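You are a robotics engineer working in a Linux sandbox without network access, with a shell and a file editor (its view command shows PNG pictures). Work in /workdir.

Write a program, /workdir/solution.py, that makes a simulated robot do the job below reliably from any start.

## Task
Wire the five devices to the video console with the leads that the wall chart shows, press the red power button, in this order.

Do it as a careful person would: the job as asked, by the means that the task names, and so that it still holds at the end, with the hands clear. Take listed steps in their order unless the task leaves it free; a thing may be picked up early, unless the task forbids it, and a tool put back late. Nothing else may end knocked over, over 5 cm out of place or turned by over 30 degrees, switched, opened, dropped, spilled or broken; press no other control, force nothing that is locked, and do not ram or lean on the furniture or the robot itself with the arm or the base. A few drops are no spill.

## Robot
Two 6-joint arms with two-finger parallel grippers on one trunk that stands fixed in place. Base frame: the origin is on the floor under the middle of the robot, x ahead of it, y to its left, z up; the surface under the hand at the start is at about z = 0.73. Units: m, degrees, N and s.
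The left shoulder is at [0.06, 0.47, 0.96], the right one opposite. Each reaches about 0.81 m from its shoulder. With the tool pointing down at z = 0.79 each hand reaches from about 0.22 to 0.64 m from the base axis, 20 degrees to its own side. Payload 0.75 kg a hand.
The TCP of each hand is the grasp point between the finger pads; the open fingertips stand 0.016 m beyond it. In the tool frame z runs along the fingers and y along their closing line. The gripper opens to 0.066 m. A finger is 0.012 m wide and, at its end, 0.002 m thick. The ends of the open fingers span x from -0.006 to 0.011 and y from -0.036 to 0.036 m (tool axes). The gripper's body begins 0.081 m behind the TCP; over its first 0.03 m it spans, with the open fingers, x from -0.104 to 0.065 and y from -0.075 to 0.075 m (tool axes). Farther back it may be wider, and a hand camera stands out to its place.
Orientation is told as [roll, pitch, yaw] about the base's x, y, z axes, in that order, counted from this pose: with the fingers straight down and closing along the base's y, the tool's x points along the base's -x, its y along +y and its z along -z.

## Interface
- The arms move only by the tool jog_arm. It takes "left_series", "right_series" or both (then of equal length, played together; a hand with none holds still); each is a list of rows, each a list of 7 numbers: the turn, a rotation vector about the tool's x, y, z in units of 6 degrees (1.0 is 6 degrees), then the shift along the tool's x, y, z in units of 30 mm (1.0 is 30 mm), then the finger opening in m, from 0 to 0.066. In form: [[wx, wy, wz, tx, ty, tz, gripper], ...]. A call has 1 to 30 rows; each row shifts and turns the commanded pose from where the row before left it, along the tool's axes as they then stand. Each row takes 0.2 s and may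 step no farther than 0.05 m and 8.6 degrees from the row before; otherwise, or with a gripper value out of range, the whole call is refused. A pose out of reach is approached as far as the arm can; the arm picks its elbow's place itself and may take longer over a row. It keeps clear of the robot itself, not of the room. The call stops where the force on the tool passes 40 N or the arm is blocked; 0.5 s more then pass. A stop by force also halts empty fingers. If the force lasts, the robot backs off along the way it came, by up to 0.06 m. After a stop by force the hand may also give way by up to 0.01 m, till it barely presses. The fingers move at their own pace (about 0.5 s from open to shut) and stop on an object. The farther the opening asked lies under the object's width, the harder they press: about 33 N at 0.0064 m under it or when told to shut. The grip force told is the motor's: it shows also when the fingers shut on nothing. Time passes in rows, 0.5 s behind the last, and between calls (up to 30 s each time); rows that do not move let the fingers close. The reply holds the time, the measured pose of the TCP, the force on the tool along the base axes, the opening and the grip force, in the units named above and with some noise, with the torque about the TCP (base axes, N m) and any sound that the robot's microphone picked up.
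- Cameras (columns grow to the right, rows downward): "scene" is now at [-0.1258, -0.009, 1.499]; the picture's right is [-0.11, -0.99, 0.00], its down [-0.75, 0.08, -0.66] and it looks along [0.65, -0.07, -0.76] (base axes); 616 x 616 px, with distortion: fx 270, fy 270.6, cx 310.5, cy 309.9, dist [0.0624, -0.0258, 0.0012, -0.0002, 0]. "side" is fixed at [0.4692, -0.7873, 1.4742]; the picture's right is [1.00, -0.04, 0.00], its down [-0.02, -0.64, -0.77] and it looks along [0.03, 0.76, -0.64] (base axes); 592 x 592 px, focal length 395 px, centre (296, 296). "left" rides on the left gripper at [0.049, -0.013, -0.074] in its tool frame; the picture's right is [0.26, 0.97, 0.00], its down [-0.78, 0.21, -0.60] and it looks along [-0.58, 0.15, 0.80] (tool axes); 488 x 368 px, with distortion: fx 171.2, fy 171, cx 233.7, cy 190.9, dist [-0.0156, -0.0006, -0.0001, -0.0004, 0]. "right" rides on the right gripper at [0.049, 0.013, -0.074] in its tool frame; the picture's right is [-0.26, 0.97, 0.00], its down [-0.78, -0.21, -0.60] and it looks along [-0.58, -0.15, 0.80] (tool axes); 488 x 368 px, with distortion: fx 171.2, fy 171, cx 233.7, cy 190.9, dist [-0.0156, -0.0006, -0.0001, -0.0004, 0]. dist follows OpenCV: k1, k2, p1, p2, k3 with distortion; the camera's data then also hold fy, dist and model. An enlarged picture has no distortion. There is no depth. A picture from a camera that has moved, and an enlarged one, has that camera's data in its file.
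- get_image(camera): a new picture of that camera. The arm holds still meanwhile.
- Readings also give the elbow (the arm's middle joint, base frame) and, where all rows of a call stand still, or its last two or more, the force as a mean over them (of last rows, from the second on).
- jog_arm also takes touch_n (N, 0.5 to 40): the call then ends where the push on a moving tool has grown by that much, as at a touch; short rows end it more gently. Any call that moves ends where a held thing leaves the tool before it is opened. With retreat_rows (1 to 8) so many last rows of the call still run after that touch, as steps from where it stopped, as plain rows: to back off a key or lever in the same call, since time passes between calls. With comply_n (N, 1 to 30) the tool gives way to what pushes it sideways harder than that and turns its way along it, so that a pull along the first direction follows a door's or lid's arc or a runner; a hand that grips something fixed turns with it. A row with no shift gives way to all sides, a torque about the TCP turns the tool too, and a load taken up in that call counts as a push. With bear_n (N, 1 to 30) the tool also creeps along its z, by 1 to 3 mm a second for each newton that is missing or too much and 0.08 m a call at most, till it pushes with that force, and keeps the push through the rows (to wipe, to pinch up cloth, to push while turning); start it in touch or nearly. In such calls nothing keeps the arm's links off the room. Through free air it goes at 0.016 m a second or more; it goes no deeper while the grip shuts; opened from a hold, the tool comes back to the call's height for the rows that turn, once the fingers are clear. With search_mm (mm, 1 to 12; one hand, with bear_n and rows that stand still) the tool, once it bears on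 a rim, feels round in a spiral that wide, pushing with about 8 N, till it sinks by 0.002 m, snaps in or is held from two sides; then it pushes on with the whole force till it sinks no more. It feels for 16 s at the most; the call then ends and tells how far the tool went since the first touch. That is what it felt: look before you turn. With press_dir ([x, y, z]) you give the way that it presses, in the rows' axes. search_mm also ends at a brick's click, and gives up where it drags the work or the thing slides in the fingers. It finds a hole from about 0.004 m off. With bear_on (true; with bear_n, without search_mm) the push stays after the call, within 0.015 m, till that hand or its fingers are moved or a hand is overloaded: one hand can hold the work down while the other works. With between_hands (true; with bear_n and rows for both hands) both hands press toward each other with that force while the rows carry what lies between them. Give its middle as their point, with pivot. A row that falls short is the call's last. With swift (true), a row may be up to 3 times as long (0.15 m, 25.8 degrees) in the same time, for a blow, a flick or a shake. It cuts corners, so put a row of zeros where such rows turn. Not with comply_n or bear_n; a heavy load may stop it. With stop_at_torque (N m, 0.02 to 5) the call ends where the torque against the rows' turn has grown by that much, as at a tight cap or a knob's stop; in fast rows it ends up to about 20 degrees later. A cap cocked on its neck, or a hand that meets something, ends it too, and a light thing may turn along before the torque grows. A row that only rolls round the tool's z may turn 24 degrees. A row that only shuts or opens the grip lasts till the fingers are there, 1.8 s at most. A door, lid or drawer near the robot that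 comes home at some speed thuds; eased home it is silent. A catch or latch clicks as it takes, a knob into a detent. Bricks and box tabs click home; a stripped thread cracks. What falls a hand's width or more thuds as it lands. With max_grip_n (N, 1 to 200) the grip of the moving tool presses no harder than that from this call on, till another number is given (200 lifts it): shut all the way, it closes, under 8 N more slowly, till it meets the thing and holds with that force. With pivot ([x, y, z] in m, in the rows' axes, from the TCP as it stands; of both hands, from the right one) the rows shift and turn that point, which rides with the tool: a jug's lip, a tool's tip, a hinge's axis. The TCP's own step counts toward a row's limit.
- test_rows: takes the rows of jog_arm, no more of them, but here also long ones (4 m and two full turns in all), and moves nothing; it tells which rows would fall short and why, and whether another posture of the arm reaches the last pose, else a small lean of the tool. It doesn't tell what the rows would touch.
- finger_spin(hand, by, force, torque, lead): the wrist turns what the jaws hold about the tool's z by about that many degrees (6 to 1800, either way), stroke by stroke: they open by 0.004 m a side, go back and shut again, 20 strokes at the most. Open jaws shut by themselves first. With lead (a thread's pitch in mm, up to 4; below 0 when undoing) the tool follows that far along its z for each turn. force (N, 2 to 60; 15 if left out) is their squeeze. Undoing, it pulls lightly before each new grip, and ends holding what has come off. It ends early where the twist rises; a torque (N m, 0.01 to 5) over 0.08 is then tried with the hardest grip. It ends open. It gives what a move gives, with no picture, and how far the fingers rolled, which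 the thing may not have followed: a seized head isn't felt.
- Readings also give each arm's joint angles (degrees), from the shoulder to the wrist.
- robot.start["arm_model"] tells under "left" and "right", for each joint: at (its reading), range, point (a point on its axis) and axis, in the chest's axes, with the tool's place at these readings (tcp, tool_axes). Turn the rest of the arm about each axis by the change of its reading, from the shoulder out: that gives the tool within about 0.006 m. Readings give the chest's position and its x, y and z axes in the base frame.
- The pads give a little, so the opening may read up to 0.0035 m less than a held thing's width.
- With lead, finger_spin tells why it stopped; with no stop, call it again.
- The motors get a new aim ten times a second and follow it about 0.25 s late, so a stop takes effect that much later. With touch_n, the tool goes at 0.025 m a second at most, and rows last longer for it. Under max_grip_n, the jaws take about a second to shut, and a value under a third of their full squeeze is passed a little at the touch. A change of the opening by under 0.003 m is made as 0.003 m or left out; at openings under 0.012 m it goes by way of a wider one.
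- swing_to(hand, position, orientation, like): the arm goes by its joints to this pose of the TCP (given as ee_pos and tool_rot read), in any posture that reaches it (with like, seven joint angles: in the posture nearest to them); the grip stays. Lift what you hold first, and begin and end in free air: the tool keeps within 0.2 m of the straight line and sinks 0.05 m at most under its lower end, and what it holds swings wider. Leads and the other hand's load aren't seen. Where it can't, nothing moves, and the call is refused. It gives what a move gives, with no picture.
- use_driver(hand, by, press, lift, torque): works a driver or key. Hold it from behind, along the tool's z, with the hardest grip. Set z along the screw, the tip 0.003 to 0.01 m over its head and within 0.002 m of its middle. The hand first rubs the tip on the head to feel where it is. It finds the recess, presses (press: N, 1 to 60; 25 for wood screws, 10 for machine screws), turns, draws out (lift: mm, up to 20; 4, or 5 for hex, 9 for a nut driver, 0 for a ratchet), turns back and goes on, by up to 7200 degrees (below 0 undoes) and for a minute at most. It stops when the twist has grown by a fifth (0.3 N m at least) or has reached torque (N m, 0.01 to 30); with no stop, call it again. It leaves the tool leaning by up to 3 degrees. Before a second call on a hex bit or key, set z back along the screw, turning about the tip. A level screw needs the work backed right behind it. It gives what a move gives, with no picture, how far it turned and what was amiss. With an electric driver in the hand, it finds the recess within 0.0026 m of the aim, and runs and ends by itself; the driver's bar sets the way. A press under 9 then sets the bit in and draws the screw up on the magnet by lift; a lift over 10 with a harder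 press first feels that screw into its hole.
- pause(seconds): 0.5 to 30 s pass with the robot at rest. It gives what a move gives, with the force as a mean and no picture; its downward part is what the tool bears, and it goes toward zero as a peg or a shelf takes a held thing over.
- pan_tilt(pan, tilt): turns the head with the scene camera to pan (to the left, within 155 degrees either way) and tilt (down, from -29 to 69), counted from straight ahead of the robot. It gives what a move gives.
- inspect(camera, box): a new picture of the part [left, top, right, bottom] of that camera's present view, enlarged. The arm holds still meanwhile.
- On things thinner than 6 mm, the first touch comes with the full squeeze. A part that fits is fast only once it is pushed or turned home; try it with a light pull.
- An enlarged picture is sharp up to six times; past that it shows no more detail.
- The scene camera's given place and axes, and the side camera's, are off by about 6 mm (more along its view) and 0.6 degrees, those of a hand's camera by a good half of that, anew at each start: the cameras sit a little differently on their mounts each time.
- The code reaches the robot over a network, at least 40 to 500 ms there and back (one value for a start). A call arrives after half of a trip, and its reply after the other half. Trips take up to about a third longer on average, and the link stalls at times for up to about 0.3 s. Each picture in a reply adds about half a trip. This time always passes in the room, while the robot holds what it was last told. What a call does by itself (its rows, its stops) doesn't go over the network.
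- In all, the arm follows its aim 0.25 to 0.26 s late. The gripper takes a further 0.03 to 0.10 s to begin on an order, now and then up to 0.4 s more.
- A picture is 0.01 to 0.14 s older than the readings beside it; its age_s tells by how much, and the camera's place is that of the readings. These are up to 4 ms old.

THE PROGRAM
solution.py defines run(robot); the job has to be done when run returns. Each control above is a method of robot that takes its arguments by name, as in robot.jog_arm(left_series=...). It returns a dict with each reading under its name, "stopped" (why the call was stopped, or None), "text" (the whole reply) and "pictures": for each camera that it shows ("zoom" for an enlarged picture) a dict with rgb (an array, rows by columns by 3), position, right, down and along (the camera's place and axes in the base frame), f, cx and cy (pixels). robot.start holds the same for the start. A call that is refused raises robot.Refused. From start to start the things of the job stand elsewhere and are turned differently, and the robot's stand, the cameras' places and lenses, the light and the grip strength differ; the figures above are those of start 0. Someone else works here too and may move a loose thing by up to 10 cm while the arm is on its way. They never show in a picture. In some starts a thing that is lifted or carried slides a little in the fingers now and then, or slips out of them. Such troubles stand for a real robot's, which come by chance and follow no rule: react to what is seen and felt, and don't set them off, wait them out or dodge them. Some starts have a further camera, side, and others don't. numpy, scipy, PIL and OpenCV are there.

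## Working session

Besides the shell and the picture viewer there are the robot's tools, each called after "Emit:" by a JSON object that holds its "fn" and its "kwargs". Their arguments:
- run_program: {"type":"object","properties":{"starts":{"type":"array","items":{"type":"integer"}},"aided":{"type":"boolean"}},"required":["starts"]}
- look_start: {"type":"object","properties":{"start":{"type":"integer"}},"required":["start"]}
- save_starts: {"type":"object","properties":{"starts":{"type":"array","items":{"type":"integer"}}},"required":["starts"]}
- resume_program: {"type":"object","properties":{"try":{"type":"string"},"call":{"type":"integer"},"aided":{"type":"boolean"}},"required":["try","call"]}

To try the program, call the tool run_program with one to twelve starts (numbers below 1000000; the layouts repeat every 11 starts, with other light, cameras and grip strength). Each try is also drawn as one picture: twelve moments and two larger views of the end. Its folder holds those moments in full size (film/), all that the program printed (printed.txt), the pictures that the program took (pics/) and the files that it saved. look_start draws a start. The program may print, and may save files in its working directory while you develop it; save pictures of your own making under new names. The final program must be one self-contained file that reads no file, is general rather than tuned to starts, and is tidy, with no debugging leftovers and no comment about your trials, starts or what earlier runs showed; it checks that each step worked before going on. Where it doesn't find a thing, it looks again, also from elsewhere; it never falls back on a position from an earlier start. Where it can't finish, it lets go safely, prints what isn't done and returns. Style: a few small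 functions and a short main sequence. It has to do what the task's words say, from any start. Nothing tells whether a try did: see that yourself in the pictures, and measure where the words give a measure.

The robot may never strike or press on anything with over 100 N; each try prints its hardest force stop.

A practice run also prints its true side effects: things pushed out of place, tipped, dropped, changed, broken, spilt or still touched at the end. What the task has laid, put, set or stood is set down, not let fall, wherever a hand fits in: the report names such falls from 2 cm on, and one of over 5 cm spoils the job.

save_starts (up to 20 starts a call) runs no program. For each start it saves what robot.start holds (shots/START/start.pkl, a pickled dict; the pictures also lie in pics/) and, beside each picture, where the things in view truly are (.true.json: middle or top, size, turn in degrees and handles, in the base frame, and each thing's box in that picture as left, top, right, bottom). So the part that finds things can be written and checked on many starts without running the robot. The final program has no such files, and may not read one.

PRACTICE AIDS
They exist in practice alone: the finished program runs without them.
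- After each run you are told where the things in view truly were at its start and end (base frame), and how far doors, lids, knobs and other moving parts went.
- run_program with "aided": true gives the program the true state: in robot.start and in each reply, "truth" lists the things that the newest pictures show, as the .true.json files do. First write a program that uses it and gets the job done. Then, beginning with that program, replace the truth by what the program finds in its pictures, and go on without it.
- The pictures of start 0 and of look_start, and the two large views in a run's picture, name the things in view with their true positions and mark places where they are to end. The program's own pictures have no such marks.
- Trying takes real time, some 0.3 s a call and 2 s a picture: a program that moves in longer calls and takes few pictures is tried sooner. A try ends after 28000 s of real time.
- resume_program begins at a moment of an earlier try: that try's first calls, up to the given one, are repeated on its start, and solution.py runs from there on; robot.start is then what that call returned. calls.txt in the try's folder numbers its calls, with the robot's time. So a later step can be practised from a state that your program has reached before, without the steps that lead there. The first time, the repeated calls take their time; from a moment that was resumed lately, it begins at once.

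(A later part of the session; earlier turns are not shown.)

```bash
cd /workdir; ls; wc -l src/*.py; cat src/d_plan.py
```

```text
dev
pics
runs
shots
solution.py
src
start0
tmp
   94 src/a_geometry.py
  175 src/b_fit.py
  176 src/c_things.py
  203 src/d_arm.py
  105 src/d_plan.py
  472 src/e_job.py
 1225 total
# ---------------------------------------------------------------- the order of the work

ACROSS = 0.07
Ends = namedtuple("Ends", "y home hands over laid stuck")


def splay(y, other):
    """The heading to which its cord turns a lying plug."""
    return np.clip(200 * (y - other), -45, 45)


def hand_to_lay(y):
    return np.sign(y) * (abs(y) > ACROSS)


def hand_to_take(y, angle):
    return np.sign(y - 0.002 * angle) * (abs(y - 0.002 * angle) > 0.035)


def gaps_between(y, lead):
    """For each row of ten ends, how far its given lead is from each of the five."""
    rows, low, high = np.arange(len(y)), np.minimum(y[:, ::2], y[:, 1::2]), np.maximum(y[:, ::2], y[:, 1::2])
    return np.maximum(low - high[rows, lead, None], low[rows, lead, None] - high)


class Planner:
    """Orders the moves so that no lead is buried under another one and then wound round it.

    Only places along the row count. Ends 2i and 2i + 1 are the right and the left plug of lead i, and
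    over[i, j] tells that lead i lies on lead j. A hand is 1 where only the left arm reaches, -1 where only
    the right one does, else 0. A plan has a step to plug in each end and some steps to lay an end aside,
    each with its end, its place and its time.
    """
    PLANS, ASIDE = 400, 10

    def __init__(self, goals, hands, middle):
        self.goals, self.middle, self.rng = goals, middle, np.random.default_rng(0)
        self.hands, self.plans = np.r_[hands, np.zeros(self.ASIDE)], self.random_plans()
        self.strain = np.where(gaps_between(np.tile(goals, (5, 1)), np.arange(5)) > 0, 2, 1).repeat(2, 1)

    def random_plans(self):
        plans = self.rng.uniform((0, -0.34, 0), (10, 0.33, 1), (self.PLANS, 10 + self.ASIDE, 3))
        plans[:, :10, 0], plans[:, :10, 1] = np.arange(10), self.goals
        return plans

    def costs(self, plans, ends):
        """Plays all plans through. Moves cost, and more so if they cross, cover, drag or twist a lead."""
        gaps = gaps_between(np.tile(ends.y, (5, 1)), np.arange(5))
        apart = np.where(ends.over | ends.over.T, gaps.clip(-0.03) + 0.05, 0.02)
        y, home, hands, over = (np.repeat(a[None], len(plans), 0) for a in ends[:4])
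        rows, cost = np.arange(len(plans)), np.zeros(len(plans))
        for step in plans[..., 2].argsort(1).T:
            end, aside = plans[rows, step, 0].astype(int), step >= 10
            lead, start, live = end // 2, y[rows, end], ~home[rows, end]
            stop, others = np.where(live, plans[rows, step, 1], start), np.arange(10) // 2 != lead[:, None]
            hand, partner = self.hands[step] + aside * hand_to_lay(stop - self.middle), y[rows, end ^ 1]
            cords = y + 0.07 * home * (y[:, np.arange(10) ^ 1] - y)
            at_start, at_stop = (np.clip(2 - abs(cords - at[:, None]) / 0.018, 0, 1) * others for at in (start, stop))
            passed = (abs(y - (start + stop)[:, None] / 2) < abs(stop - start)[:, None] / 2) & others | (at_stop > 0.9)
            under, width = over[rows, :, lead], (stop - partner) * (end % 2 * 2 - 1)
            hooks = under.repeat(2, 1) * (2 * at_start + self.strain[lead] * (0.2 + 0.6 * ~home + 3 * passed))
            cost += live * (abs(stop - start) + aside * (1 + 0.5 * ends.laid[end] + 2 * at_stop.sum(1))
                            + (home * at_start + hooks).sum(1) + 25 * np.maximum(abs(width) - 0.25, 0)
                            + np.clip(100 * (0.045 - width), 0, 12) + 10 * (hand * hands[rows, end] < 0)
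                            + 30 * (cost == 0) * ends.stuck[end])
            y[rows, end], home[rows, end] = stop, ~(live & aside)
            hands[rows, end] = hand_to_take(stop - self.middle, splay(stop, partner))
            together = ((gaps_between(y, lead) < apart[lead]) | ~live[:, None]) & others[:, ::2]
            over[rows, lead] = together & (over[rows, lead] | live[:, None] & (~under | passed[:, ::2] | passed[:, 1::2]))
            over[rows, :, lead] = together & under
        return cost

    def anneal(self, ends):
        """Improves the plans. The best one so far is kept unless another is clearly better."""
        self.plans[1:self.ASIDE + 1] = self.plans[0]
        self.plans[np.arange(self.ASIDE) + 1, np.arange(self.ASIDE) + 10, 2] = 1
        costs = self.costs(self.plans, ends)
        best, least = self.plans[costs.argmin()].copy(), costs.min() - 0.2
        for k, heat in enumerate(np.geomspace(0.8, 0.05, 25 * (~ends.home).sum() ** 2)):
            luck = self.rng.random(self.plans.shape)
            trials = np.where((luck < 0.03) | (luck[..., :1] > 0.97), self.random_plans(), self.plans)
            nudge = self.rng.normal(0, 0.012, (self.PLANS, self.ASIDE)) * (luck[:, 10:, 1] > 0.85)
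            trials[:, 10:, 1] = np.clip(trials[:, 10:, 1] + nudge, -0.34, 0.33)
            if k % 100 == 99:
                order, fifth = costs.argsort(), self.PLANS // 5
                trials[order[-fifth:]], costs[order[-fifth:]] = self.plans[order[:fifth]], np.inf
            tried = self.costs(trials, ends)
            taken = tried < costs + heat * self.rng.exponential(size=self.PLANS)
            self.plans[taken], costs[taken] = trials[taken], tried[taken]
            if costs.min() < least:
                best, least = self.plans[costs.argmin()].copy(), costs.min()
        self.plans[0] = best
        trace('cost', least)

    def moves(self, ends):
        """The steps of the best plan: an end, and its place or None for its socket."""
        self.anneal(ends)
        best, home = self.plans[0], ends.home.copy()
        for step in best[:, 2].argsort():
            end = int(best[step, 0])
            if not home[end]:
                home[end] = step < 10
                yield end, None if step < 10 else best[step, 1]
```

```bash
cd /workdir; cat src/e_job.py
```

```text
# ---------------------------------------------------------------- the desk as the head camera sees it

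class Desk:
    """Finds the row and reads the chart, maps the leads, and keeps track of the filled sockets."""

    def __init__(self, robot):
        self.robot, self.gains, self.filled = robot, 1.0, {}
        for tilt in (45, 52, 38):
            robot.pan_tilt(pan=0, tilt=tilt)
            self.camera = View(robot.get_image(camera="scene")["pictures"]["scene"])
            self.seen = inv(self.camera.pose) @ shift(0.53, 0, 0.73)
            view, rough = self.enlarged((-0.1, 0.2), (-0.5, 0.45), (0, 0.05)), spread((0.04, 0.06, 0.012), (0.7, 0.7, 2))
            fit = fit_row(view, self.seen, rough, DEVICES + PORTS, search_row(view, self.seen, rough))
            if fit.share > 0.85:
                break
        else:
            raise Trouble("the console was not found")
        self.seen, self.gains = fit.pose, white_balance(view, fit.pose)
        row = view.pose @ fit.pose
        self.row = shift(*row[:3, 3]) @ turn("z", heading(row))
        self.wiring = read_chart(self.enlarged((0.35,), (-0.35, 0.3), (0.1, 0.48)), self.seen)

    def enlarged(self, *spans):
        uv = self.camera.pixels(self.seen, grid(*spans))
        middle, half = (uv.min(0) + uv.max(0)) / 2, max(np.ptp(uv, axis=0).max() / 2, 30)
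        box = np.clip(np.r_[middle - half, middle + half], 0, self.camera.size[0]).astype(int).tolist()
        return View(self.robot.inspect(camera="scene", box=box)["pictures"]["zoom"], self.gains)

    def survey(self):
        """Maps the lying leads, and sees which sockets hold their plugs."""
        self.views = [self.enlarged((-0.28, 0.02), span, (0,)) for span in ((-0.05, 0.4), (-0.48, -0.03))]
        seated = DeskMap(self.views, self.seen, (-0.04, -0.46), (0, 0.39), SOCKET_Z + 0.005)
        body = grid(np.linspace(-0.026, -0.014, 10), (-0.003, 0.003))
        shares = {(socket, colour): seated.at(seated.layers[colour], body + (0, socket.y)).mean()
                  for colour, sockets in self.wiring.items() for socket in sockets}
        trace('seated', [(c[0], round(float(v), 2), s in self.filled) for (s, c), v in shares.items()])
        self.filled = {socket: colour for (socket, colour), share in shares.items()
                       if share > (0.3 if socket in self.filled else 0.8)}
        return DeskMap(self.views, self.seen, (-0.33, -0.46), (0, 0.39), 0.0055)

    def looks_home(self, socket):
        view, seat = self.views[socket.y < -0.04], self.seen @ seat_of(socket)
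        fit = fit_plug(view, self.filled[socket], socket.kind, seat, wobble(0.003, 0.0005))
        off = inv(seat) @ fit.pose
        trace('home?', socket.name, tw(off), round(float(fit.share), 2))
        return fit.share > 0.55 and off[0, 3] > -0.001 and abs(heading(off)) < 4

    def open_sockets(self):
        return [s for s in DEVICES + PORTS if s not in self.filled]

    def console(self):
        """The console's top from above."""
        view = self.enlarged((0, CASE_DEPTH), CASES[2], (CASE_TOP,))
        return DeskMap([view], self.seen, (0.02, -0.11), (0.1, 0.11), BUTTON_TOP - 0.003)


# ---------------------------------------------------------------- handling a plug

FINGERTIP = np.array([0.011, 0, 0.0186])


def seat_of(socket):
    return shift(0, socket.y, SOCKET_Z)


def wobble(along, across):
    """The covariance of a plug's pose while its nose is in a socket."""
    return adjoint(shift(0.006)) @ spread((along, across, across), (0.5, 2, 6)) @ adjoint(shift(0.006)).T


def grip_on(kind, tilt=TILT, back=0.016):
    """The tool in a lying plug's frame: the pads this far behind the body's front, the fingertips on the desk."""
    tip = apply(leaning(tilt), FINGERTIP)[2]
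    return shift(-back - 0.004 * tilt / TILT, 0, -tip - kind.height / 2) @ leaning(tilt)


def width_at(kind, back):
    return kind.width if back < BODY else 0.008


def look_at_row(arm, desk, kind=None, held=None):
    """Corrects the arm's pose by a picture of the row, leaving out the fingers and the plugs."""
    view = arm.picture()
    arm.hide_fingers(view)
    plugs = [(socket.kind, inv(arm.tool) @ seat_of(socket)) for socket in desk.filled]
    for shape, place in plugs + [(kind, held)] * (kind is not None):
        for part in plug_parts(shape):
            view.hide(arm.mount @ place, part)
    arm.locate(view, desk.open_sockets())


def look_at_plug(arm, colour, kind, plug, likely, possible):
    """Fits a plug, given in the tool's frame, with the likely covariance or else with the wider one."""
    view = arm.picture(apply(plug, grid((-0.05, 0.025), (-0.03, 0.03), (0,))))
    if arm.opening:
        arm.hide_fingers(view)
    best = fit_plug(view, colour, kind, arm.mount @ plug, likely)
    if best.share < 0.9:
        wide = fit_plug(view, colour, kind, arm.mount @ plug, possible)
        best = wide if wide.share > best.share + 0.15 else best
    return inv(arm.mount) @ best.pose, best.share


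def find_plug(arm, desk, errand):
    """Looks at a plug from above. If it rests on a cord, it is nearer to the head camera than the map says."""
    kind = errand.socket.kind
    sight = np.r_[0.01 * unit(inv(desk.seen @ errand.plug)[:3, 3]), 0, 0, 0]
    raised = spread((0.004, 0.004, 0.002), (0.5 + 18 * kind.flat, 8, 6)) + np.outer(sight, sight)
    look_at_row(arm, desk)
    found, share = look_at_plug(arm, errand.colour, kind, inv(arm.tool) @ errand.plug,
                                spread((0.004, 0.004, 0.001), (0.5, 1, 5)), raised)
    if share > 0.45:
        return arm.tool @ found
    if errand.missed:
        return errand.plug
    raise Trouble(f"the {errand.colour} plug is no longer where it lay")


def in_hand(arm, plug, grip):
    """A plug's pose in the tool's frame, once the fingers have centred and aligned it."""
    x, _, z = (inv(arm.tool) @ plug)[:3, 3]
    return pose(grip[:3, :3].T, (x, 0, z))


def pick(desk, errand, arm, grip, back):
    """Takes a lying plug. Gives its pose in the tool's frame, and whether it is held squarely by its body."""
    kind, width = errand.socket.kind, width_at(errand.socket.kind, back)
    arm.opening = width + 0.011
    arm.move(shift(z=0.12) @ errand.plug @ grip, shift(z=0.04) @ errand.plug @ grip)
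    plug = find_plug(arm, desk, errand)
    askew = plug[2, 2] < np.cos(np.radians(5))
    if not (askew and arm.reaches(plug @ grip) and has_room(desk, plug @ grip, width)):
        height = apply(plug, (-back, 0, 0))[2]
        height = height if height > kind.height / 2 + 0.002 else kind.height / 2
        plug = shift(*plug[:2, 3], height) @ turn("z", heading(plug))
    tips = apply(plug @ grip, FINGERTIP + grid([0], (-arm.opening / 2, arm.opening / 2), [0]))
    tool = shift(z=max(-tips[:, 2].min(), 0)) @ plug @ grip
    arm.glide(*[shift(z=z) @ tool for z in (0.025, 0.017, 0.011)])
    arm.move(shift(z=-0.001) @ tool, pace=0.002)
    arm.grip(0)
    if arm.width < 0.0012:
        raise Trouble(f"the {errand.colour} plug was not gripped")
    return in_hand(arm, plug, grip), BACKS[back] < 1 and 0 < width - arm.width < 0.0032


def carry(arm, held, goal):
    """Draws a plug out from under the sockets and takes it over the other leads to above the goal."""
    start = arm.tool @ held
    height = np.clip(0.02 + 0.6 * np.linalg.norm((goal - start)[:2, 3]), 0.05, 0.13)
    stops = [(start, -0.055, start[2, 3] + 0.005), (start, -0.06, 0.046), (start, -0.085, height),
             (goal, -0.085, height), (goal, -0.045, 0.046)]
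    arm.move(*[shift(min(x - T[0, 3], 0), 0, z - T[2, 3]) @ T @ inv(held) for T, x, z in stops], pace=0.02)


def let_go(arm):
    arm.grip(min(arm.width + 0.01, OPEN))
    arm.move(arm.tool @ shift(z=-0.01), shift(-0.01, 0, 0.045) @ arm.tool, pace=0.01)


def put_down(arm, held, place):
    trace('stopover', tw(place)[[0, 1, 5]])
    carry(arm, held, place)
    arm.glide(shift(z=0.02) @ place @ inv(held), shift(z=0.01) @ place @ inv(held))
    arm.move(place @ inv(held), pace=0.003)
    let_go(arm)


PUSHES = [(x, 0, 0) for x in (1, 5, 10, 15, 20, 24)] + [(24, 4, 0), (24, -4, 0), (24, 0, 4), (24, 0, -4), (28, 0, 0)]


def push_home(arm, seat, tip, pushes):
    """Pushes the tip of a held plug ever harder till it snaps in. Stops early if it only bears on the case."""
    depths = [max((inv(seat) @ arm.tool @ tip)[0, 3], 0.0005)]
    for push in pushes:
        stopped = arm.jog([arm.aim_for(seat @ shift(depths[-1] + 0.002) @ inv(tip), arm.tool, push)], 0.003)
        depths.append((inv(seat) @ arm.tool @ tip)[0, 3])
        trace('push', push[0], tw(inv(seat) @ arm.tool @ tip), arm.force)
        snapped = "snap" in arm.heard
        if snapped or stopped or push[0] >= 15 and depths[-1] < min(0.0025, depths[1] + 0.001):
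            break
    arm.move(shift(*(arm.tool @ tip)[:3, 3]) @ inv(tip), pace=0.008)
    return snapped or "snap" in arm.heard


def plug_in(arm, desk, colour, held, socket):
    kind = socket.kind

    def before(gap, aside=(0, 0)):
        return seat_of(socket) @ shift(-gap - kind.nose, *aside) @ inv(held)

    carry(arm, held, before(0.03) @ held)
    arm.move(before(0.03), pace=0.01)
    for aside in np.array([(0, 0), (0, 0), (0, 2), (0, -2), (2, 0), (-2, 0)]) / 1000:
        arm.glide(before(0.019, aside))
        look_at_row(arm, desk, kind, held)
        held, share = look_at_plug(arm, colour, kind, held, spread((0.002, 0.0007, 0.0012), (1, 3, 1.5)),
                                   spread((0.005, 0.0007, 0.003), (1, 8, 1.5)))
        if share < 0.45 or not can_plug_in(arm, desk, socket, inv(held)):
            raise Trouble(f"the {colour} plug has shifted in the fingers")
        arm.glide(*[before(gap, aside) for gap in (0.011, 0.006, 0.002)])
        trace('near', tw(inv(seat_of(socket)) @ arm.tool @ held @ shift(kind.nose)))
        if push_home(arm, seat_of(socket) @ shift(0, *aside), held @ shift(kind.nose), PUSHES):
            desk.filled[socket] = colour
            let_go(arm)
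            return
        arm.move(before(0.03, aside), pace=0.006)
    raise Trouble(f"the {colour} plug did not go into the {socket.name} socket")


def make_sure(arm, desk, socket):
    """Looks closely at a plug in its socket, and pushes it home if it stands out."""
    kind, seat, grip = socket.kind, seat_of(socket), grip_on(socket.kind)
    arm.opening = kind.width + 0.009
    arm.move(shift(-0.08, 0, 0.1) @ seat @ grip)
    for pushes in (PUSHES[:5], PUSHES, ()):
        arm.move(shift(-0.015, 0, 0.04) @ seat @ grip, pace=0.015)
        look_at_row(arm, desk)
        found, share = look_at_plug(arm, desk.filled[socket], kind, inv(arm.tool) @ seat,
                                    wobble(0.002, 0.0015), wobble(0.007, 0.002))
        depth, y, z = (arm.tool @ found)[:3, 3] if share > 0.45 else seat[:3, 3]
        trace('depth', depth * 1e3, share)
        if share > 0.45 and depth > -0.0009:
            return
        if pushes:
            plug = shift(depth, y, z)
            arm.glide(*[shift(z=up) @ plug @ grip for up in (0.03, 0.02, 0.012, 0.006, 0.002, 0)])
            arm.grip(0)
            push_home(arm, shift(0, y, z), in_hand(arm, plug, grip) @ shift(kind.nose), pushes)
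            let_go(arm)
    raise Trouble(f"the plug in the {socket.name} socket is not fully home")


def withdraw(arm):
    """Sets down what the hand still holds, and parks it."""
    with suppress(Trouble):
        if arm.opening == 0 and arm.width > 0.0012 and arm.tool[2, 3] > 0.026:
            clear = shift(min(-0.085 - arm.tool[0, 3], 0)) @ arm.tool
            arm.move(clear, shift(z=0.024 - clear[2, 3]) @ clear, pace=0.008)
    with suppress(Trouble):
        if arm.opening == 0:
            let_go(arm)
    with suppress(Trouble):
        arm.move(shift(min(-0.1 - arm.tool[0, 3], 0), 0, max(0.15 - arm.tool[2, 3], 0)) @ arm.tool)
    arm.park()


@contextmanager
def attempt(arm):
    """A step that may go wrong. Either way the arm then lets go safely and parks."""
    try:
        yield
    except Trouble as trouble:
        print(f"A step went wrong: {trouble}.")
    finally:
        withdraw(arm)


# ---------------------------------------------------------------- choosing the next plug

Errand = namedtuple("Errand", "colour socket plug other missed")
Way = namedtuple("Way", "arm grip back")
BACKS = {0.016: 0, 0.013: 0.3, 0.019: 0.3, 0.022: 0.6, 0.009: 2, 0.037: 3, 0.05: 3.5}
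HAND = np.r_[grid((-0.104, 0.065), (-0.03, 0.03), (-0.081, -0.111)), grid((-0.035, 0.035), (-0.075, 0.075), (-0.081,))]


def has_room(desk, tool, width):
    """Whether the hand there is clear of the desk, the cases, what stands on them and the plugs in them."""
    blade = np.random.default_rng(0).dirichlet(np.full(len(FINGER[0]), 0.2), 400) @ FINGER[0]
    finger = np.vstack([blade, *FINGER]) + (0, width / 2 + 0.006, 0)
    x, y, z = apply(tool, np.r_[finger, finger * (1, -1, 1), HAND]).T
    hits = x > np.select([z < 0.058, z < 0.125], [-0.003, 0.02], 0.042)
    for socket in desk.filled:
        hits |= (x > -0.042) & (abs(y - socket.y) < socket.kind.width / 2 + 0.002) & (z < 0.036)
    return not hits.any() and z[-len(HAND):].min() > 0.02


def can_plug_in(arm, desk, socket, grip):
    tool = seat_of(socket) @ grip
    return has_room(desk, shift(-0.006) @ tool, socket.kind.width - 0.01) and arm.reaches(tool, 3)


def errands(desk, lying, misses):
    """Each socket with its plug, or None if that is hidden. A lead's right plug goes to its right socket."""
    for colour in COLOURS:
        sockets = desk.wiring[colour]
        places = [seat_of(s) if s in desk.filled else None for s in sockets]
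        free = [k for k in (0, 1) if places[k] is None]
        plugs = lying.plugs(colour, sockets[0].kind, 0.25)[:len(free)] if free else []
        if len(plugs) == 2:
            left = (plugs[0] + plugs[1])[:2, 1] + (0, 0.5)
            places = sorted(plugs, key=lambda plug: middle_of(plug) @ left)
        elif plugs:
            places[min(free, key=lambda k: abs(sockets[k].y - plugs[0][1, 3]))] = plugs[0]
        for socket, plug, other in zip(sockets, places, places[::-1]):
            yield Errand(colour, socket, plug, plug if other is None else other, [back for s, back in misses if s == socket])


def in_the_way(lying, errand, back):
    """How much cord lies where the fingers come down, or on the plug between and before them."""
    half, along = width_at(errand.socket.kind, back) / 2, np.arange(-0.008, 0.0061, 0.001) - back
    near, far = (grid(along, np.r_[half + aside, -half - aside]) for aside in np.arange(1, 9).reshape(2, 4) / 1000)
    on_top = grid(np.arange(-0.01, 0.012, 0.001) - back, (-half / 2, 0, half / 2))
    return (lying.clutter(errand.plug, near, errand.colour) + lying.clutter(errand.plug, on_top, errand.colour)
            + lying.clutter(errand.plug, far, errand.colour if back > BODY else None))


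def nearest_first(arms, y):
    return sorted(arms, key=lambda arm: -arm.sign * (arm.row @ shift(0, y))[1, 3])


def grips(arms, desk, lying, errand):
    """For each place on the plug, the freest first, the ways in which it can be taken there."""
    if errand.plug is None:
        return
    kind = errand.socket.kind
    for back in sorted(BACKS, key=lambda back: 20 * in_the_way(lying, errand, back) + BACKS[back] + errand.missed.count(back)):
        ways = [Way(arm, grip, back) for grip in (grip_on(kind, tilt, back) for tilt in (TILT, 26, 17, 8, 0))
                if has_room(desk, errand.plug @ grip, width_at(kind, back))
                for arm in nearest_first(arms, errand.socket.y) if arm.reaches(errand.plug @ grip)]
        if ways:
            yield ways


def hand_of(arms):
    """1 for the left arm alone, -1 for the right one alone, else 0."""
    return sum({arm.sign for arm in arms})


def state_of(arms, desk, lying, every, laid):
    """The ends as the planner needs them. A hidden plug is taken to be beside its lead's other end."""
    y, home, hands, stuck = [], [e.socket in desk.filled for e in every], [], []
    for k, errand in enumerate(every):
        seen = next((place for place in (errand.plug, errand.other) if place is not None), seat_of(errand.socket))
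        y.append(middle_of(seen)[1] + (errand.plug is None) * (0.07 if k % 2 else -0.07))
        ways = [] if home[k] else next(grips(arms, desk, lying, errand), [])
        hands.append(hand_of(way.arm for way in ways))
        stuck.append(not ways or len(errand.missed) > 1)
    return Ends(*map(np.array, (y, home, hands, lying.layering(COLOURS), [laid[e.socket] for e in every], stuck)))


def stopover(arms, lying, errand, way, y):
    """A free place near y where the plug can be laid, if possible one where it can be taken again."""
    kind, room = errand.socket.kind, grid(np.arange(-0.045, 0.015, 0.003), np.arange(-0.024, 0.025, 0.003))
    middle, other = inv(way.arm.row)[1, 3], errand.other[1, 3]
    y = middle + way.arm.sign * max(way.arm.sign * (y - middle), -ACROSS)
    hand = hand_to_take(y - middle, splay(y, other))
    taker = next(arm for arm in nearest_first(arms, errand.socket.y) if arm.sign != -hand)

    def cost(place):
        away = np.linalg.norm((place - errand.other)[:2, 3])
        return (30 * lying.clutter(place, room, errand.colour) + abs(heading(place) - splay(y, other)) / 100
                + 20 * max(away - 0.25, 0) + 30 * max(0.05 - away, 0)
                + 40 * abs(middle_of(place)[1] - y) + 8 * abs(place[0, 3] + 0.085))

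    def handy(place):
        angles = (heading(place), splay(place[1, 3], other) - 8, splay(place[1, 3], other) + 8)
        return all(taker.reaches(shift(*place[:3, 3]) @ turn("z", angle) @ grip_on(kind)) for angle in angles)

    places = sorted((shift(x, y + aside, kind.height / 2) @ turn("z", angle) for x, aside, angle in
                     grid(np.arange(-0.16, -0.06, 0.015), np.linspace(-0.08, 0.08, 21), np.arange(-36, 37, 12))), key=cost)
    for fits in (handy, lambda place: True):
        for place in places[:500]:
            if way.arm.reaches(place @ way.grip) and fits(place):
                return place
    raise Trouble(f"there is no free place for the {errand.colour} plug")


# ---------------------------------------------------------------- the job

def find_bearings(arm, desk):
    for aside in (0, 0.05, -0.05):
        with attempt(arm):
            return arm.calibrate(desk.row, aside)
    raise Trouble(f"the {arm.side} hand could not find its bearings")


def move_a_plug(arms, desk, lying, planner, laid, misses):
    """Carries out the plan's first move. A plug that can't go straight into its socket is laid down anew."""
    every = list(errands(desk, lying, misses))
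    moves = [(every[end], y) for end, y in planner.moves(state_of(arms, desk, lying, every, laid))]
    trace('plan', ' '.join(e.colour[0].upper() + 'rl'[desk.wiring[e.colour].index(e.socket)] + ('' if y is None else f'({y * 100:.0f})') for e, y in moves), '|', ' '.join(COLOURS[i][0] + '>' + COLOURS[j][0] for i, j in np.argwhere(lying.layering(COLOURS))))
    for errand, y in moves:
        ways = next(grips(arms, desk, lying, errand), None)
        if ways:
            break
    else:
        raise Trouble("no loose plug was found within reach")
    nearer = nearest_first(arms, errand.socket.y if y is None else y)[0]
    straight = [way for way in ways if y is None and can_plug_in(way.arm, desk, errand.socket, way.grip)]
    way = (straight or [way for way in ways if way.arm is nearer] or ways)[0]
    if y is None:
        y = middle_of(errand.plug)[1] if straight or way.arm is nearer else errand.socket.y
    trace('=====', errand.colour, errand.socket.name, way.arm.side, tw(errand.plug)[[0, 1, 5]], way.back, tw(way.grip @ DOWN)[4], round(float(in_the_way(lying, errand, way.back)), 2), bool(straight))
    misses.append((errand.socket, way.back))
    with attempt(way.arm):
        held, square = pick(desk, errand, *way)
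        if straight and square:
            plug_in(way.arm, desk, errand.colour, held, errand.socket)
        else:
            put_down(way.arm, held, stopover(arms, lying, errand, way, y))
            laid[errand.socket] += 1
        misses.clear()


def wire(arms, desk):
    sockets = [socket for colour in COLOURS for socket in desk.wiring[colour]]
    hands = [hand_of(arm for arm in arms if can_plug_in(arm, desk, s, grip_on(s.kind))) for s in sockets]
    planner, laid, misses, sure = Planner(np.array([s.y for s in sockets]), hands, inv(desk.row)[1, 3]), Counter(), [], set()
    for _ in range(50):
        lying = desk.survey()
        if desk.open_sockets():
            sure.clear()
            move_a_plug(arms, desk, lying, planner, laid, misses)
            continue
        doubtful = [s for s in sockets if s not in sure and not desk.looks_home(s)]
        if not doubtful:
            return
        arm = nearest_first(arms, doubtful[0].y)[0]
        trace('sure?', doubtful[0].name)
        with attempt(arm):
            make_sure(arm, desk, doubtful[0])
            sure.add(doubtful[0])
    raise Trouble("too many tries went wrong")


def press_button(arm, desk, tool):
    arm.opening = OPEN
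    arm.move(shift(-0.14, 0, 0.07) @ tool, shift(-0.09, 0, 0.04) @ tool)
    look_at_row(arm, desk)
    arm.grip(0)
    arm.move(shift(z=0.03) @ tool, pace=0.015)
    arm.glide(*[shift(z=z) @ tool for z in (0.02, 0.012, 0.006)])
    for force in (0, 4, 8, 12, 16):
        arm.move(shift(z=-0.003) @ tool, pace=0.003, push=(0, 0, -force))
        trace('press', force, tw(inv(tool) @ arm.tool)[:3], arm.force, arm.heard)
        if "click" in arm.heard:
            break
    arm.move(shift(z=0.03) @ tool, shift(-0.14, 0, 0.07) @ tool, pace=0.015)


def switch_on(arms, desk):
    """Presses the red button with the shut fingertips, and sees the console's lamp light up."""
    before = desk.console()
    red = np.argwhere(before.layers["red"] > 0.5)
    if len(red) < 150:
        raise Trouble("the red button was not found")
    button = shift(*before.low + np.median(red, 0) / 1000, BUTTON_TOP)
    trace('button', tw(button), len(red))
    tools = [button @ turn("z", yaw) @ leaning(tilt) @ shift(*-FINGERTIP) for yaw in (0, 8, -8) for tilt in (52, 45)]
    for arm, tool in [(arm, tool) for tool in tools for arm in arms if arm.reaches(tool)][:3]:
        with attempt(arm):
            press_button(arm, desk, tool)
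        trace('lamp', ((desk.console().rgb - before.rgb).mean(2) > 80).sum())
        if ((desk.console().rgb - before.rgb).mean(2) > 80).sum() > 30:
            return
    raise Trouble("the console's lamp did not light")


def run(robot):
    arms, undone = [Arm(robot, side) for side in ("left", "right")], "the wiring and the power button"
    try:
        for arm in arms:
            arm.park()
        desk = Desk(robot)
        for arm in arms:
            find_bearings(arm, desk)
        wire(arms, desk)
        undone = "the power button"
        switch_on(arms, desk)
        print("The five devices are wired and the console is on.")
    except (Trouble, robot.Refused) as trouble:
        print(f"Not done: {undone}, because {trouble}.")
```

```bash
cd /workdir; cat src/d_arm.py; cat dev/t11.py; cat dev/build.py
```

```text
# ---------------------------------------------------------------- an arm

OPEN, TILT = 0.066, 30
DOWN = np.diag([-1.0, 1.0, -1.0, 1.0])
JOINTS = [0, 1, 3, 4, 5, 6]
STIFFNESS = np.array([100, 265, 227, 78, 110, 20])
FRICTION = np.radians([0.35, 0.68, 0.36, 0.12, 0.12, 0.1])
SAG = np.radians([0, -0.4, 0.25, -0.85, 0.1, 0.45])
MOST_LAG = np.array([0.01, 0.01, 0.01, 0.07, 0.07, 0.07])


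def leaning(tilt):
    """The tool with its fingers down, leaning forward by this angle."""
    return turn("y", -tilt) @ DOWN


class Chain:
    """The kinematics of an arm's six joints."""

    def __init__(self, model, chest):
        self.at, self.limits = np.radians(model["at"])[JOINTS], np.array(model["range"])[JOINTS]
        self.points, self.axes = np.array(model["point"])[JOINTS] + chest, unit(np.array(model["axis"])[JOINTS])
        self.tool = pose(Rotation.from_matrix(np.array(model["tool_axes"]).T).as_matrix(), np.add(model["tcp"], chest))

    def forward(self, joints):
        """The tool's pose, and its twist for a turn of each joint."""
        T, screws = np.eye(4), []
        for axis, point, angle in zip(self.axes, self.points, joints - self.at):
            screws.append(adjoint(T) @ np.r_[np.cross(point, axis), axis])
            T = T @ shift(*point) @ twist(np.r_[0, 0, 0, axis * angle]) @ shift(*-point)
        T = T @ self.tool
        return T, adjoint(inv(T)) @ np.array(screws).T

    def inverse(self, target, joints, rounds=30):
        for _ in range(rounds):
            T, slopes = self.forward(joints)
            miss = untwist(inv(T) @ target)
            if abs(miss).max() < 1e-5:
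                break
            step = np.linalg.solve(slopes.T @ slopes + 1e-5 * np.eye(6), slopes.T @ miss)
            joints = joints + step * min(1, 0.4 / abs(step).max())
        return joints


class Arm:
    """Moves a tool in the row frame. What its camera sees of the row tells how far off its readings are."""

    def __init__(self, robot, side):
        self.robot, self.side, self.sign = robot, side, 1 if side == "left" else -1
        self.chain = Chain(robot.start["arm_model"][side], robot.start["chest position"])
        self.read(robot.start)
        self.aim, self.opening, self.seen_from = self.reading, OPEN, self.reading
        self.camera = View(robot.start["pictures"][side])
        self.told_mount = self.mount = inv(self.camera.pose) @ self.reading
        self.row, self.gains = np.eye(4), 1.0
        self.errors, self.lag, self.target = np.zeros(18), np.zeros(6), self.reading
        self.home = shift(0.33, 0.41 * self.sign, 1.03) @ leaning(TILT)
        self.rest = self.chain.inverse(self.home, self.joints)
        self.doubt = block_diag(np.eye(6) * np.radians(2) ** 2, spread(0.003, 0.7), spread(0.01, (0.2, 0.2, 0.6)))

    def read(self, reply):
        def value(name):
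            return np.array(reply[f"{self.side}_{name}"])

        self.reading = shift(*value("ee_pos")) @ turn("xyz", value("tool_rot")) @ DOWN
        self.joints = np.radians(value("joint angles"))[JOINTS]
        self.force, self.width, self.heard = value("force"), value("grip_width"), str(reply.get("heard"))

    def true_pose(self, reading, joints):
        """The errors are offsets of the joints, of the tool and of the row."""
        bend = inv(self.chain.forward(joints)[0]) @ self.chain.forward(joints + self.errors[:6])[0]
        return twist(self.errors[12:]) @ inv(self.row) @ reading @ bend @ twist(self.errors[6:12])

    @property
    def tool(self):
        return self.true_pose(self.reading, self.joints)

    def reaches(self, target, slack=0):
        """Whether the arm gets there from its rest with the elbow bent and the wrist clear of its flip."""
        target = self.row @ inv(twist(self.errors[12:])) @ target @ inv(twist(self.errors[6:12]))
        way, joints = untwist(inv(self.home) @ target), self.rest
        for part in (0.3, 0.6, 0.8, 0.9, 1):
            joints = self.chain.inverse(self.home @ twist(way * part), joints, 6)
        miss = untwist(inv(self.chain.forward(joints)[0]) @ target)
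        joints = np.degrees(joints - self.errors[:6])
        elbow, roll, bend = joints[2:5]
        down, aside = bend * np.cos(np.radians(roll)), bend * np.sin(np.radians(roll))
        spare = np.minimum(joints - self.chain.limits[:, 0], self.chain.limits[:, 1] - joints)
        return abs(miss).max() < 0.001 and spare.min() > 2.5 - 0.7 * slack and elbow > 26 - 3 * slack and bend > 0 and (
            down > 5 - slack or aside < slack - 7 and roll > -125 - 3 * slack)

    def aim_for(self, target, before, push):
        """The command that brings the soft joints from one pose to the next, and makes them push there."""
        reading, joints = self.reading, self.joints
        for _ in range(3):
            reading = reading @ inv(self.true_pose(reading, joints)) @ target @ twist(self.lag)
            joints = self.chain.inverse(reading, joints)
        T, slopes = self.chain.forward(joints)
        way = np.linalg.lstsq(slopes, -untwist(inv(target) @ before), rcond=None)[0]
        lead = SAG + FRICTION * np.clip(way / 0.001, -1, 1)
        lead += slopes[:3].T @ target[:3, :3].T @ push / STIFFNESS
        return reading @ inv(T) @ self.chain.forward(joints + lead)[0]

    def jog(self, aims, pace=0.03, still=2, **options):
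        """Takes the commanded pose through these aims. Tells why it was stopped, if it was."""
        rows = []
        for aim in aims:
            way = untwist(inv(self.aim) @ aim)
            n = int(max(np.linalg.norm(way[:3]) / pace, np.degrees(np.linalg.norm(way[3:])) / 6)) + 1
            stops = [twist(way * k / n) for k in range(n + 1)]
            rows += [untwist(inv(a) @ b) for a, b in zip(stops, stops[1:])]
            self.aim = aim
        rows = [[*np.degrees(r[3:]) / 6, *r[:3] / 0.03, self.opening] for r in rows + [np.zeros(6)] * still]
        for k in range(0, len(rows), 30):
            reply = self.robot.jog_arm(**{f"{self.side}_series": np.array(rows[k:k + 30]).tolist()}, **options)
            self.read(reply)
            if reply["stopped"]:
                self.aim = self.reading
                return reply["stopped"]
        return None

    def move(self, *targets, pace=0.03, push=(0, 0, 0)):
        """Goes through these poses, and pushes there with this force."""
        befores = [pose(self.target[:3, :3], self.tool[:3, 3]), *targets]
        stopped = self.jog([self.aim_for(*pair, push) for pair in zip(targets, befores)], pace)
        self.target = targets[-1]
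        if stopped:
            raise Trouble(f"the {self.side} arm was {stopped}")

    def glide(self, *targets):
        """Goes through free air step by step, and makes up for the miss of each step in the next."""
        for target in targets:
            self.move(target, pace=0.004)
            miss = untwist(inv(self.tool) @ target)
            miss[3:] *= np.linalg.norm(miss[3:]) > np.radians(0.8)
            self.lag = np.clip(self.lag + 0.7 * miss, -MOST_LAG, MOST_LAG)

    def grip(self, opening):
        self.opening = opening
        self.jog([], still=4)

    def park(self):
        """Goes out of the head camera's view. The swing restores the usual posture and the commanded pose."""
        self.jog([self.home], 0.04, still=0)
        like = np.insert(np.degrees(self.rest), 2, 0).tolist()
        self.read(self.robot.swing_to(hand=self.side, position=self.home[:3, 3].tolist(),
                                      orientation=[0, -TILT, 0], like=like))
        trace('park', tw(inv(self.home) @ self.reading))
        self.aim, self.lag, self.target = self.home, np.zeros(6), leaning(TILT)

    def picture(self, around=None):
        """A picture from the hand, whole or enlarged round these points of the tool frame."""
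        if around is None:
            picture = self.robot.get_image(camera=self.side)["pictures"][self.side]
        else:
            uv, size = self.camera.pixels(self.mount, around), self.camera.size
            half = size * np.clip((np.ptp(uv, axis=0) / size).max() / 2, 0.11, 0.45)
            middle = np.clip((uv.min(0) + uv.max(0)) / 2, half, size - half)
            box = np.r_[middle - half, middle + half].astype(int).tolist()
            picture = self.robot.inspect(camera=self.side, box=box)["pictures"]["zoom"]
        view = View(picture, self.gains)
        self.reading = view.pose @ self.told_mount
        return view

    def hide_fingers(self, view, margin=0.0007):
        for part in FINGER:
            for side in ((1, -1, 1), (1, 1, 1)):
                view.hide(self.mount, (part + (0, self.width / 2, 0)) * side, margin)

    def locate(self, view, sockets, search=False):
        """Corrects the arm's errors by the row in this view, as a Kalman filter."""
        way = np.linalg.norm(self.reading[:3, 3] - self.seen_from[:3, 3])
        self.doubt[6:12, 6:12] += spread(min(0.0001 + 0.01 * way, 0.0015), min(0.03 + 3 * way, 0.4))
        self.seen_from, tool = self.reading, self.tool
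        slopes = -np.c_[adjoint(tool) @ self.chain.forward(self.joints + self.errors[:6])[1], adjoint(tool), np.eye(6)]
        prior, covariance = self.mount @ inv(tool), slopes @ self.doubt @ slopes.T
        fit = fit_row(view, prior, covariance, sockets, search_row(view, prior, covariance) if search else None)
        if fit.share < 0.55:
            return False
        gain = self.doubt @ slopes.T @ np.linalg.inv(covariance)
        for _ in range(3):
            self.errors = self.errors + gain @ untwist(self.tool @ inv(self.mount) @ fit.pose)
        self.doubt -= gain @ (covariance - fit.covariance) @ gain.T
        return True

    def calibrate(self, row, aside):
        """Finds how the camera sits on the hand, then looks at the row from three places."""
        self.row, looks, fingers = row, [], []
        for x, y, z, tilt in ((-0.19, 0.16, 0.24, 0), (-0.14, 0.1, 0.16, 15), (-0.11, 0.2, 0.12, TILT)):
            self.move(shift(x, (y + aside) * self.sign, z) @ leaning(tilt))
            view = self.picture()
            fingers.append(fit_fingers(view, self.told_mount, self.width))
            looks.append((view, self.reading, self.joints))
        best = max(fingers, key=lambda fit: fit.share)
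        self.mount, found = best.pose, 0
        for view, self.reading, self.joints in looks:
            self.hide_fingers(view)
            if self.locate(view, DEVICES + PORTS, search=True):
                found, self.gains = found + 1, white_balance(view, self.mount @ inv(self.tool)) if not found else self.gains
        if best.share < 0.75 or found < 2:
            raise Trouble(f"the {self.side} hand's camera did not find its fingers and the console")


import sys; sys.path.insert(0,'dev'); a=sys.argv[1:]; sys.argv=['x']
import build,time,pickle; C=[]; trace=lambda *a:C.append(a[1]); exec(build.core.split('# ======================= development only')[0])
S=pickle.load(open('tmp/scenefits.pkl','rb'))
W=dict(red=[PORTS[0],DEVICES[1]],yellow=[PORTS[1],DEVICES[0]],green=[DEVICES[2],PORTS[3]],blue=[DEVICES[3],PORTS[2]],white=[DEVICES[4],PORTS[4]])
socks=[s for c in COLOURS for s in W[c]]
def setup(s):
    d=pickle.load(open(f'runs/007_start{s}/survey.pkl','rb')); T,g=S[s]; V=[View(d[k]['pictures']['zoom'],g) for k in('left','right')]
    m=DeskMap(V,T,(-.33,-.46),(0,.39),.0055)
    class R: start=pickle.load(open(f'shots/{s}/start.pkl','rb'))
    desk=Desk.__new__(Desk); desk.wiring,desk.filled=W,{}; row=V[0].pose@T; desk.row=shift(*row[:3,3])@turn('z',heading(row))
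    arms=[Arm(R,k) for k in('left','right')]
    for arm in arms: arm.row=desk.row
    every=list(errands(desk,m,[])); hands=[hand_of(arm for arm in arms if can_plug_in(arm,desk,s,grip_on(s.kind))) for s in socks]
    return state_of(arms,desk,m,every,Counter()),hands,inv(desk.row)[1,3]
if __name__=='__main__':
  for s in map(int,a) if a else range(11):
    E,hands,mid=setup(s); y=E.y
    print(s,f'mid {mid*100:.0f}',' '.join(COLOURS[i][0]+'>'+COLOURS[j][0] for i,j in np.argwhere(E.over)),' '.join(f"{'rygbw'[k]}{y[2*k+1]*100:.0f}{'R=L'[E.hands[2*k+1]+1]},{y[2*k]*100:.0f}{'R=L'[E.hands[2*k]+1]}" for k in (0,2,1,4,3)),''.join('R=L'[h+1] for h in hands))
    for seed in (0,1):
        P=Planner(np.array([s.y for s in socks]),hands,mid); P.rng=np.random.default_rng(seed); t=time.time(); M=list(P.moves(E))
        print('   ',round(C[-1],1),' '.join('RYGBW'[e//2]+'rl'[e%2]+('' if p is None else f'({p*100:.0f})') for e,p in M),round(time.time()-t,1))
import sys,glob,os
# build.py [final] [resume-folder call]
core=''.join(open(f).read() for f in sorted(glob.glob('/workdir/src/*.py')))
a=sys.argv[1:]
if a[:1]==['final']: core=''.join(l for l in core.splitlines(True) if not l.lstrip().startswith('trace('))
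else:
    core+='\n'+(open('/workdir/dev/exp.py').read() if os.path.exists('/workdir/dev/exp.py') else '')+open('/workdir/dev/dbg.py').read()
    core+=f"RESUME = {('/workdir/runs/'+a[0],int(a[1])) if a else ()!r}\n"
if __name__=='__main__': open('/workdir/solution.py','w').write(core); compile(core,'solution.py','exec')
```

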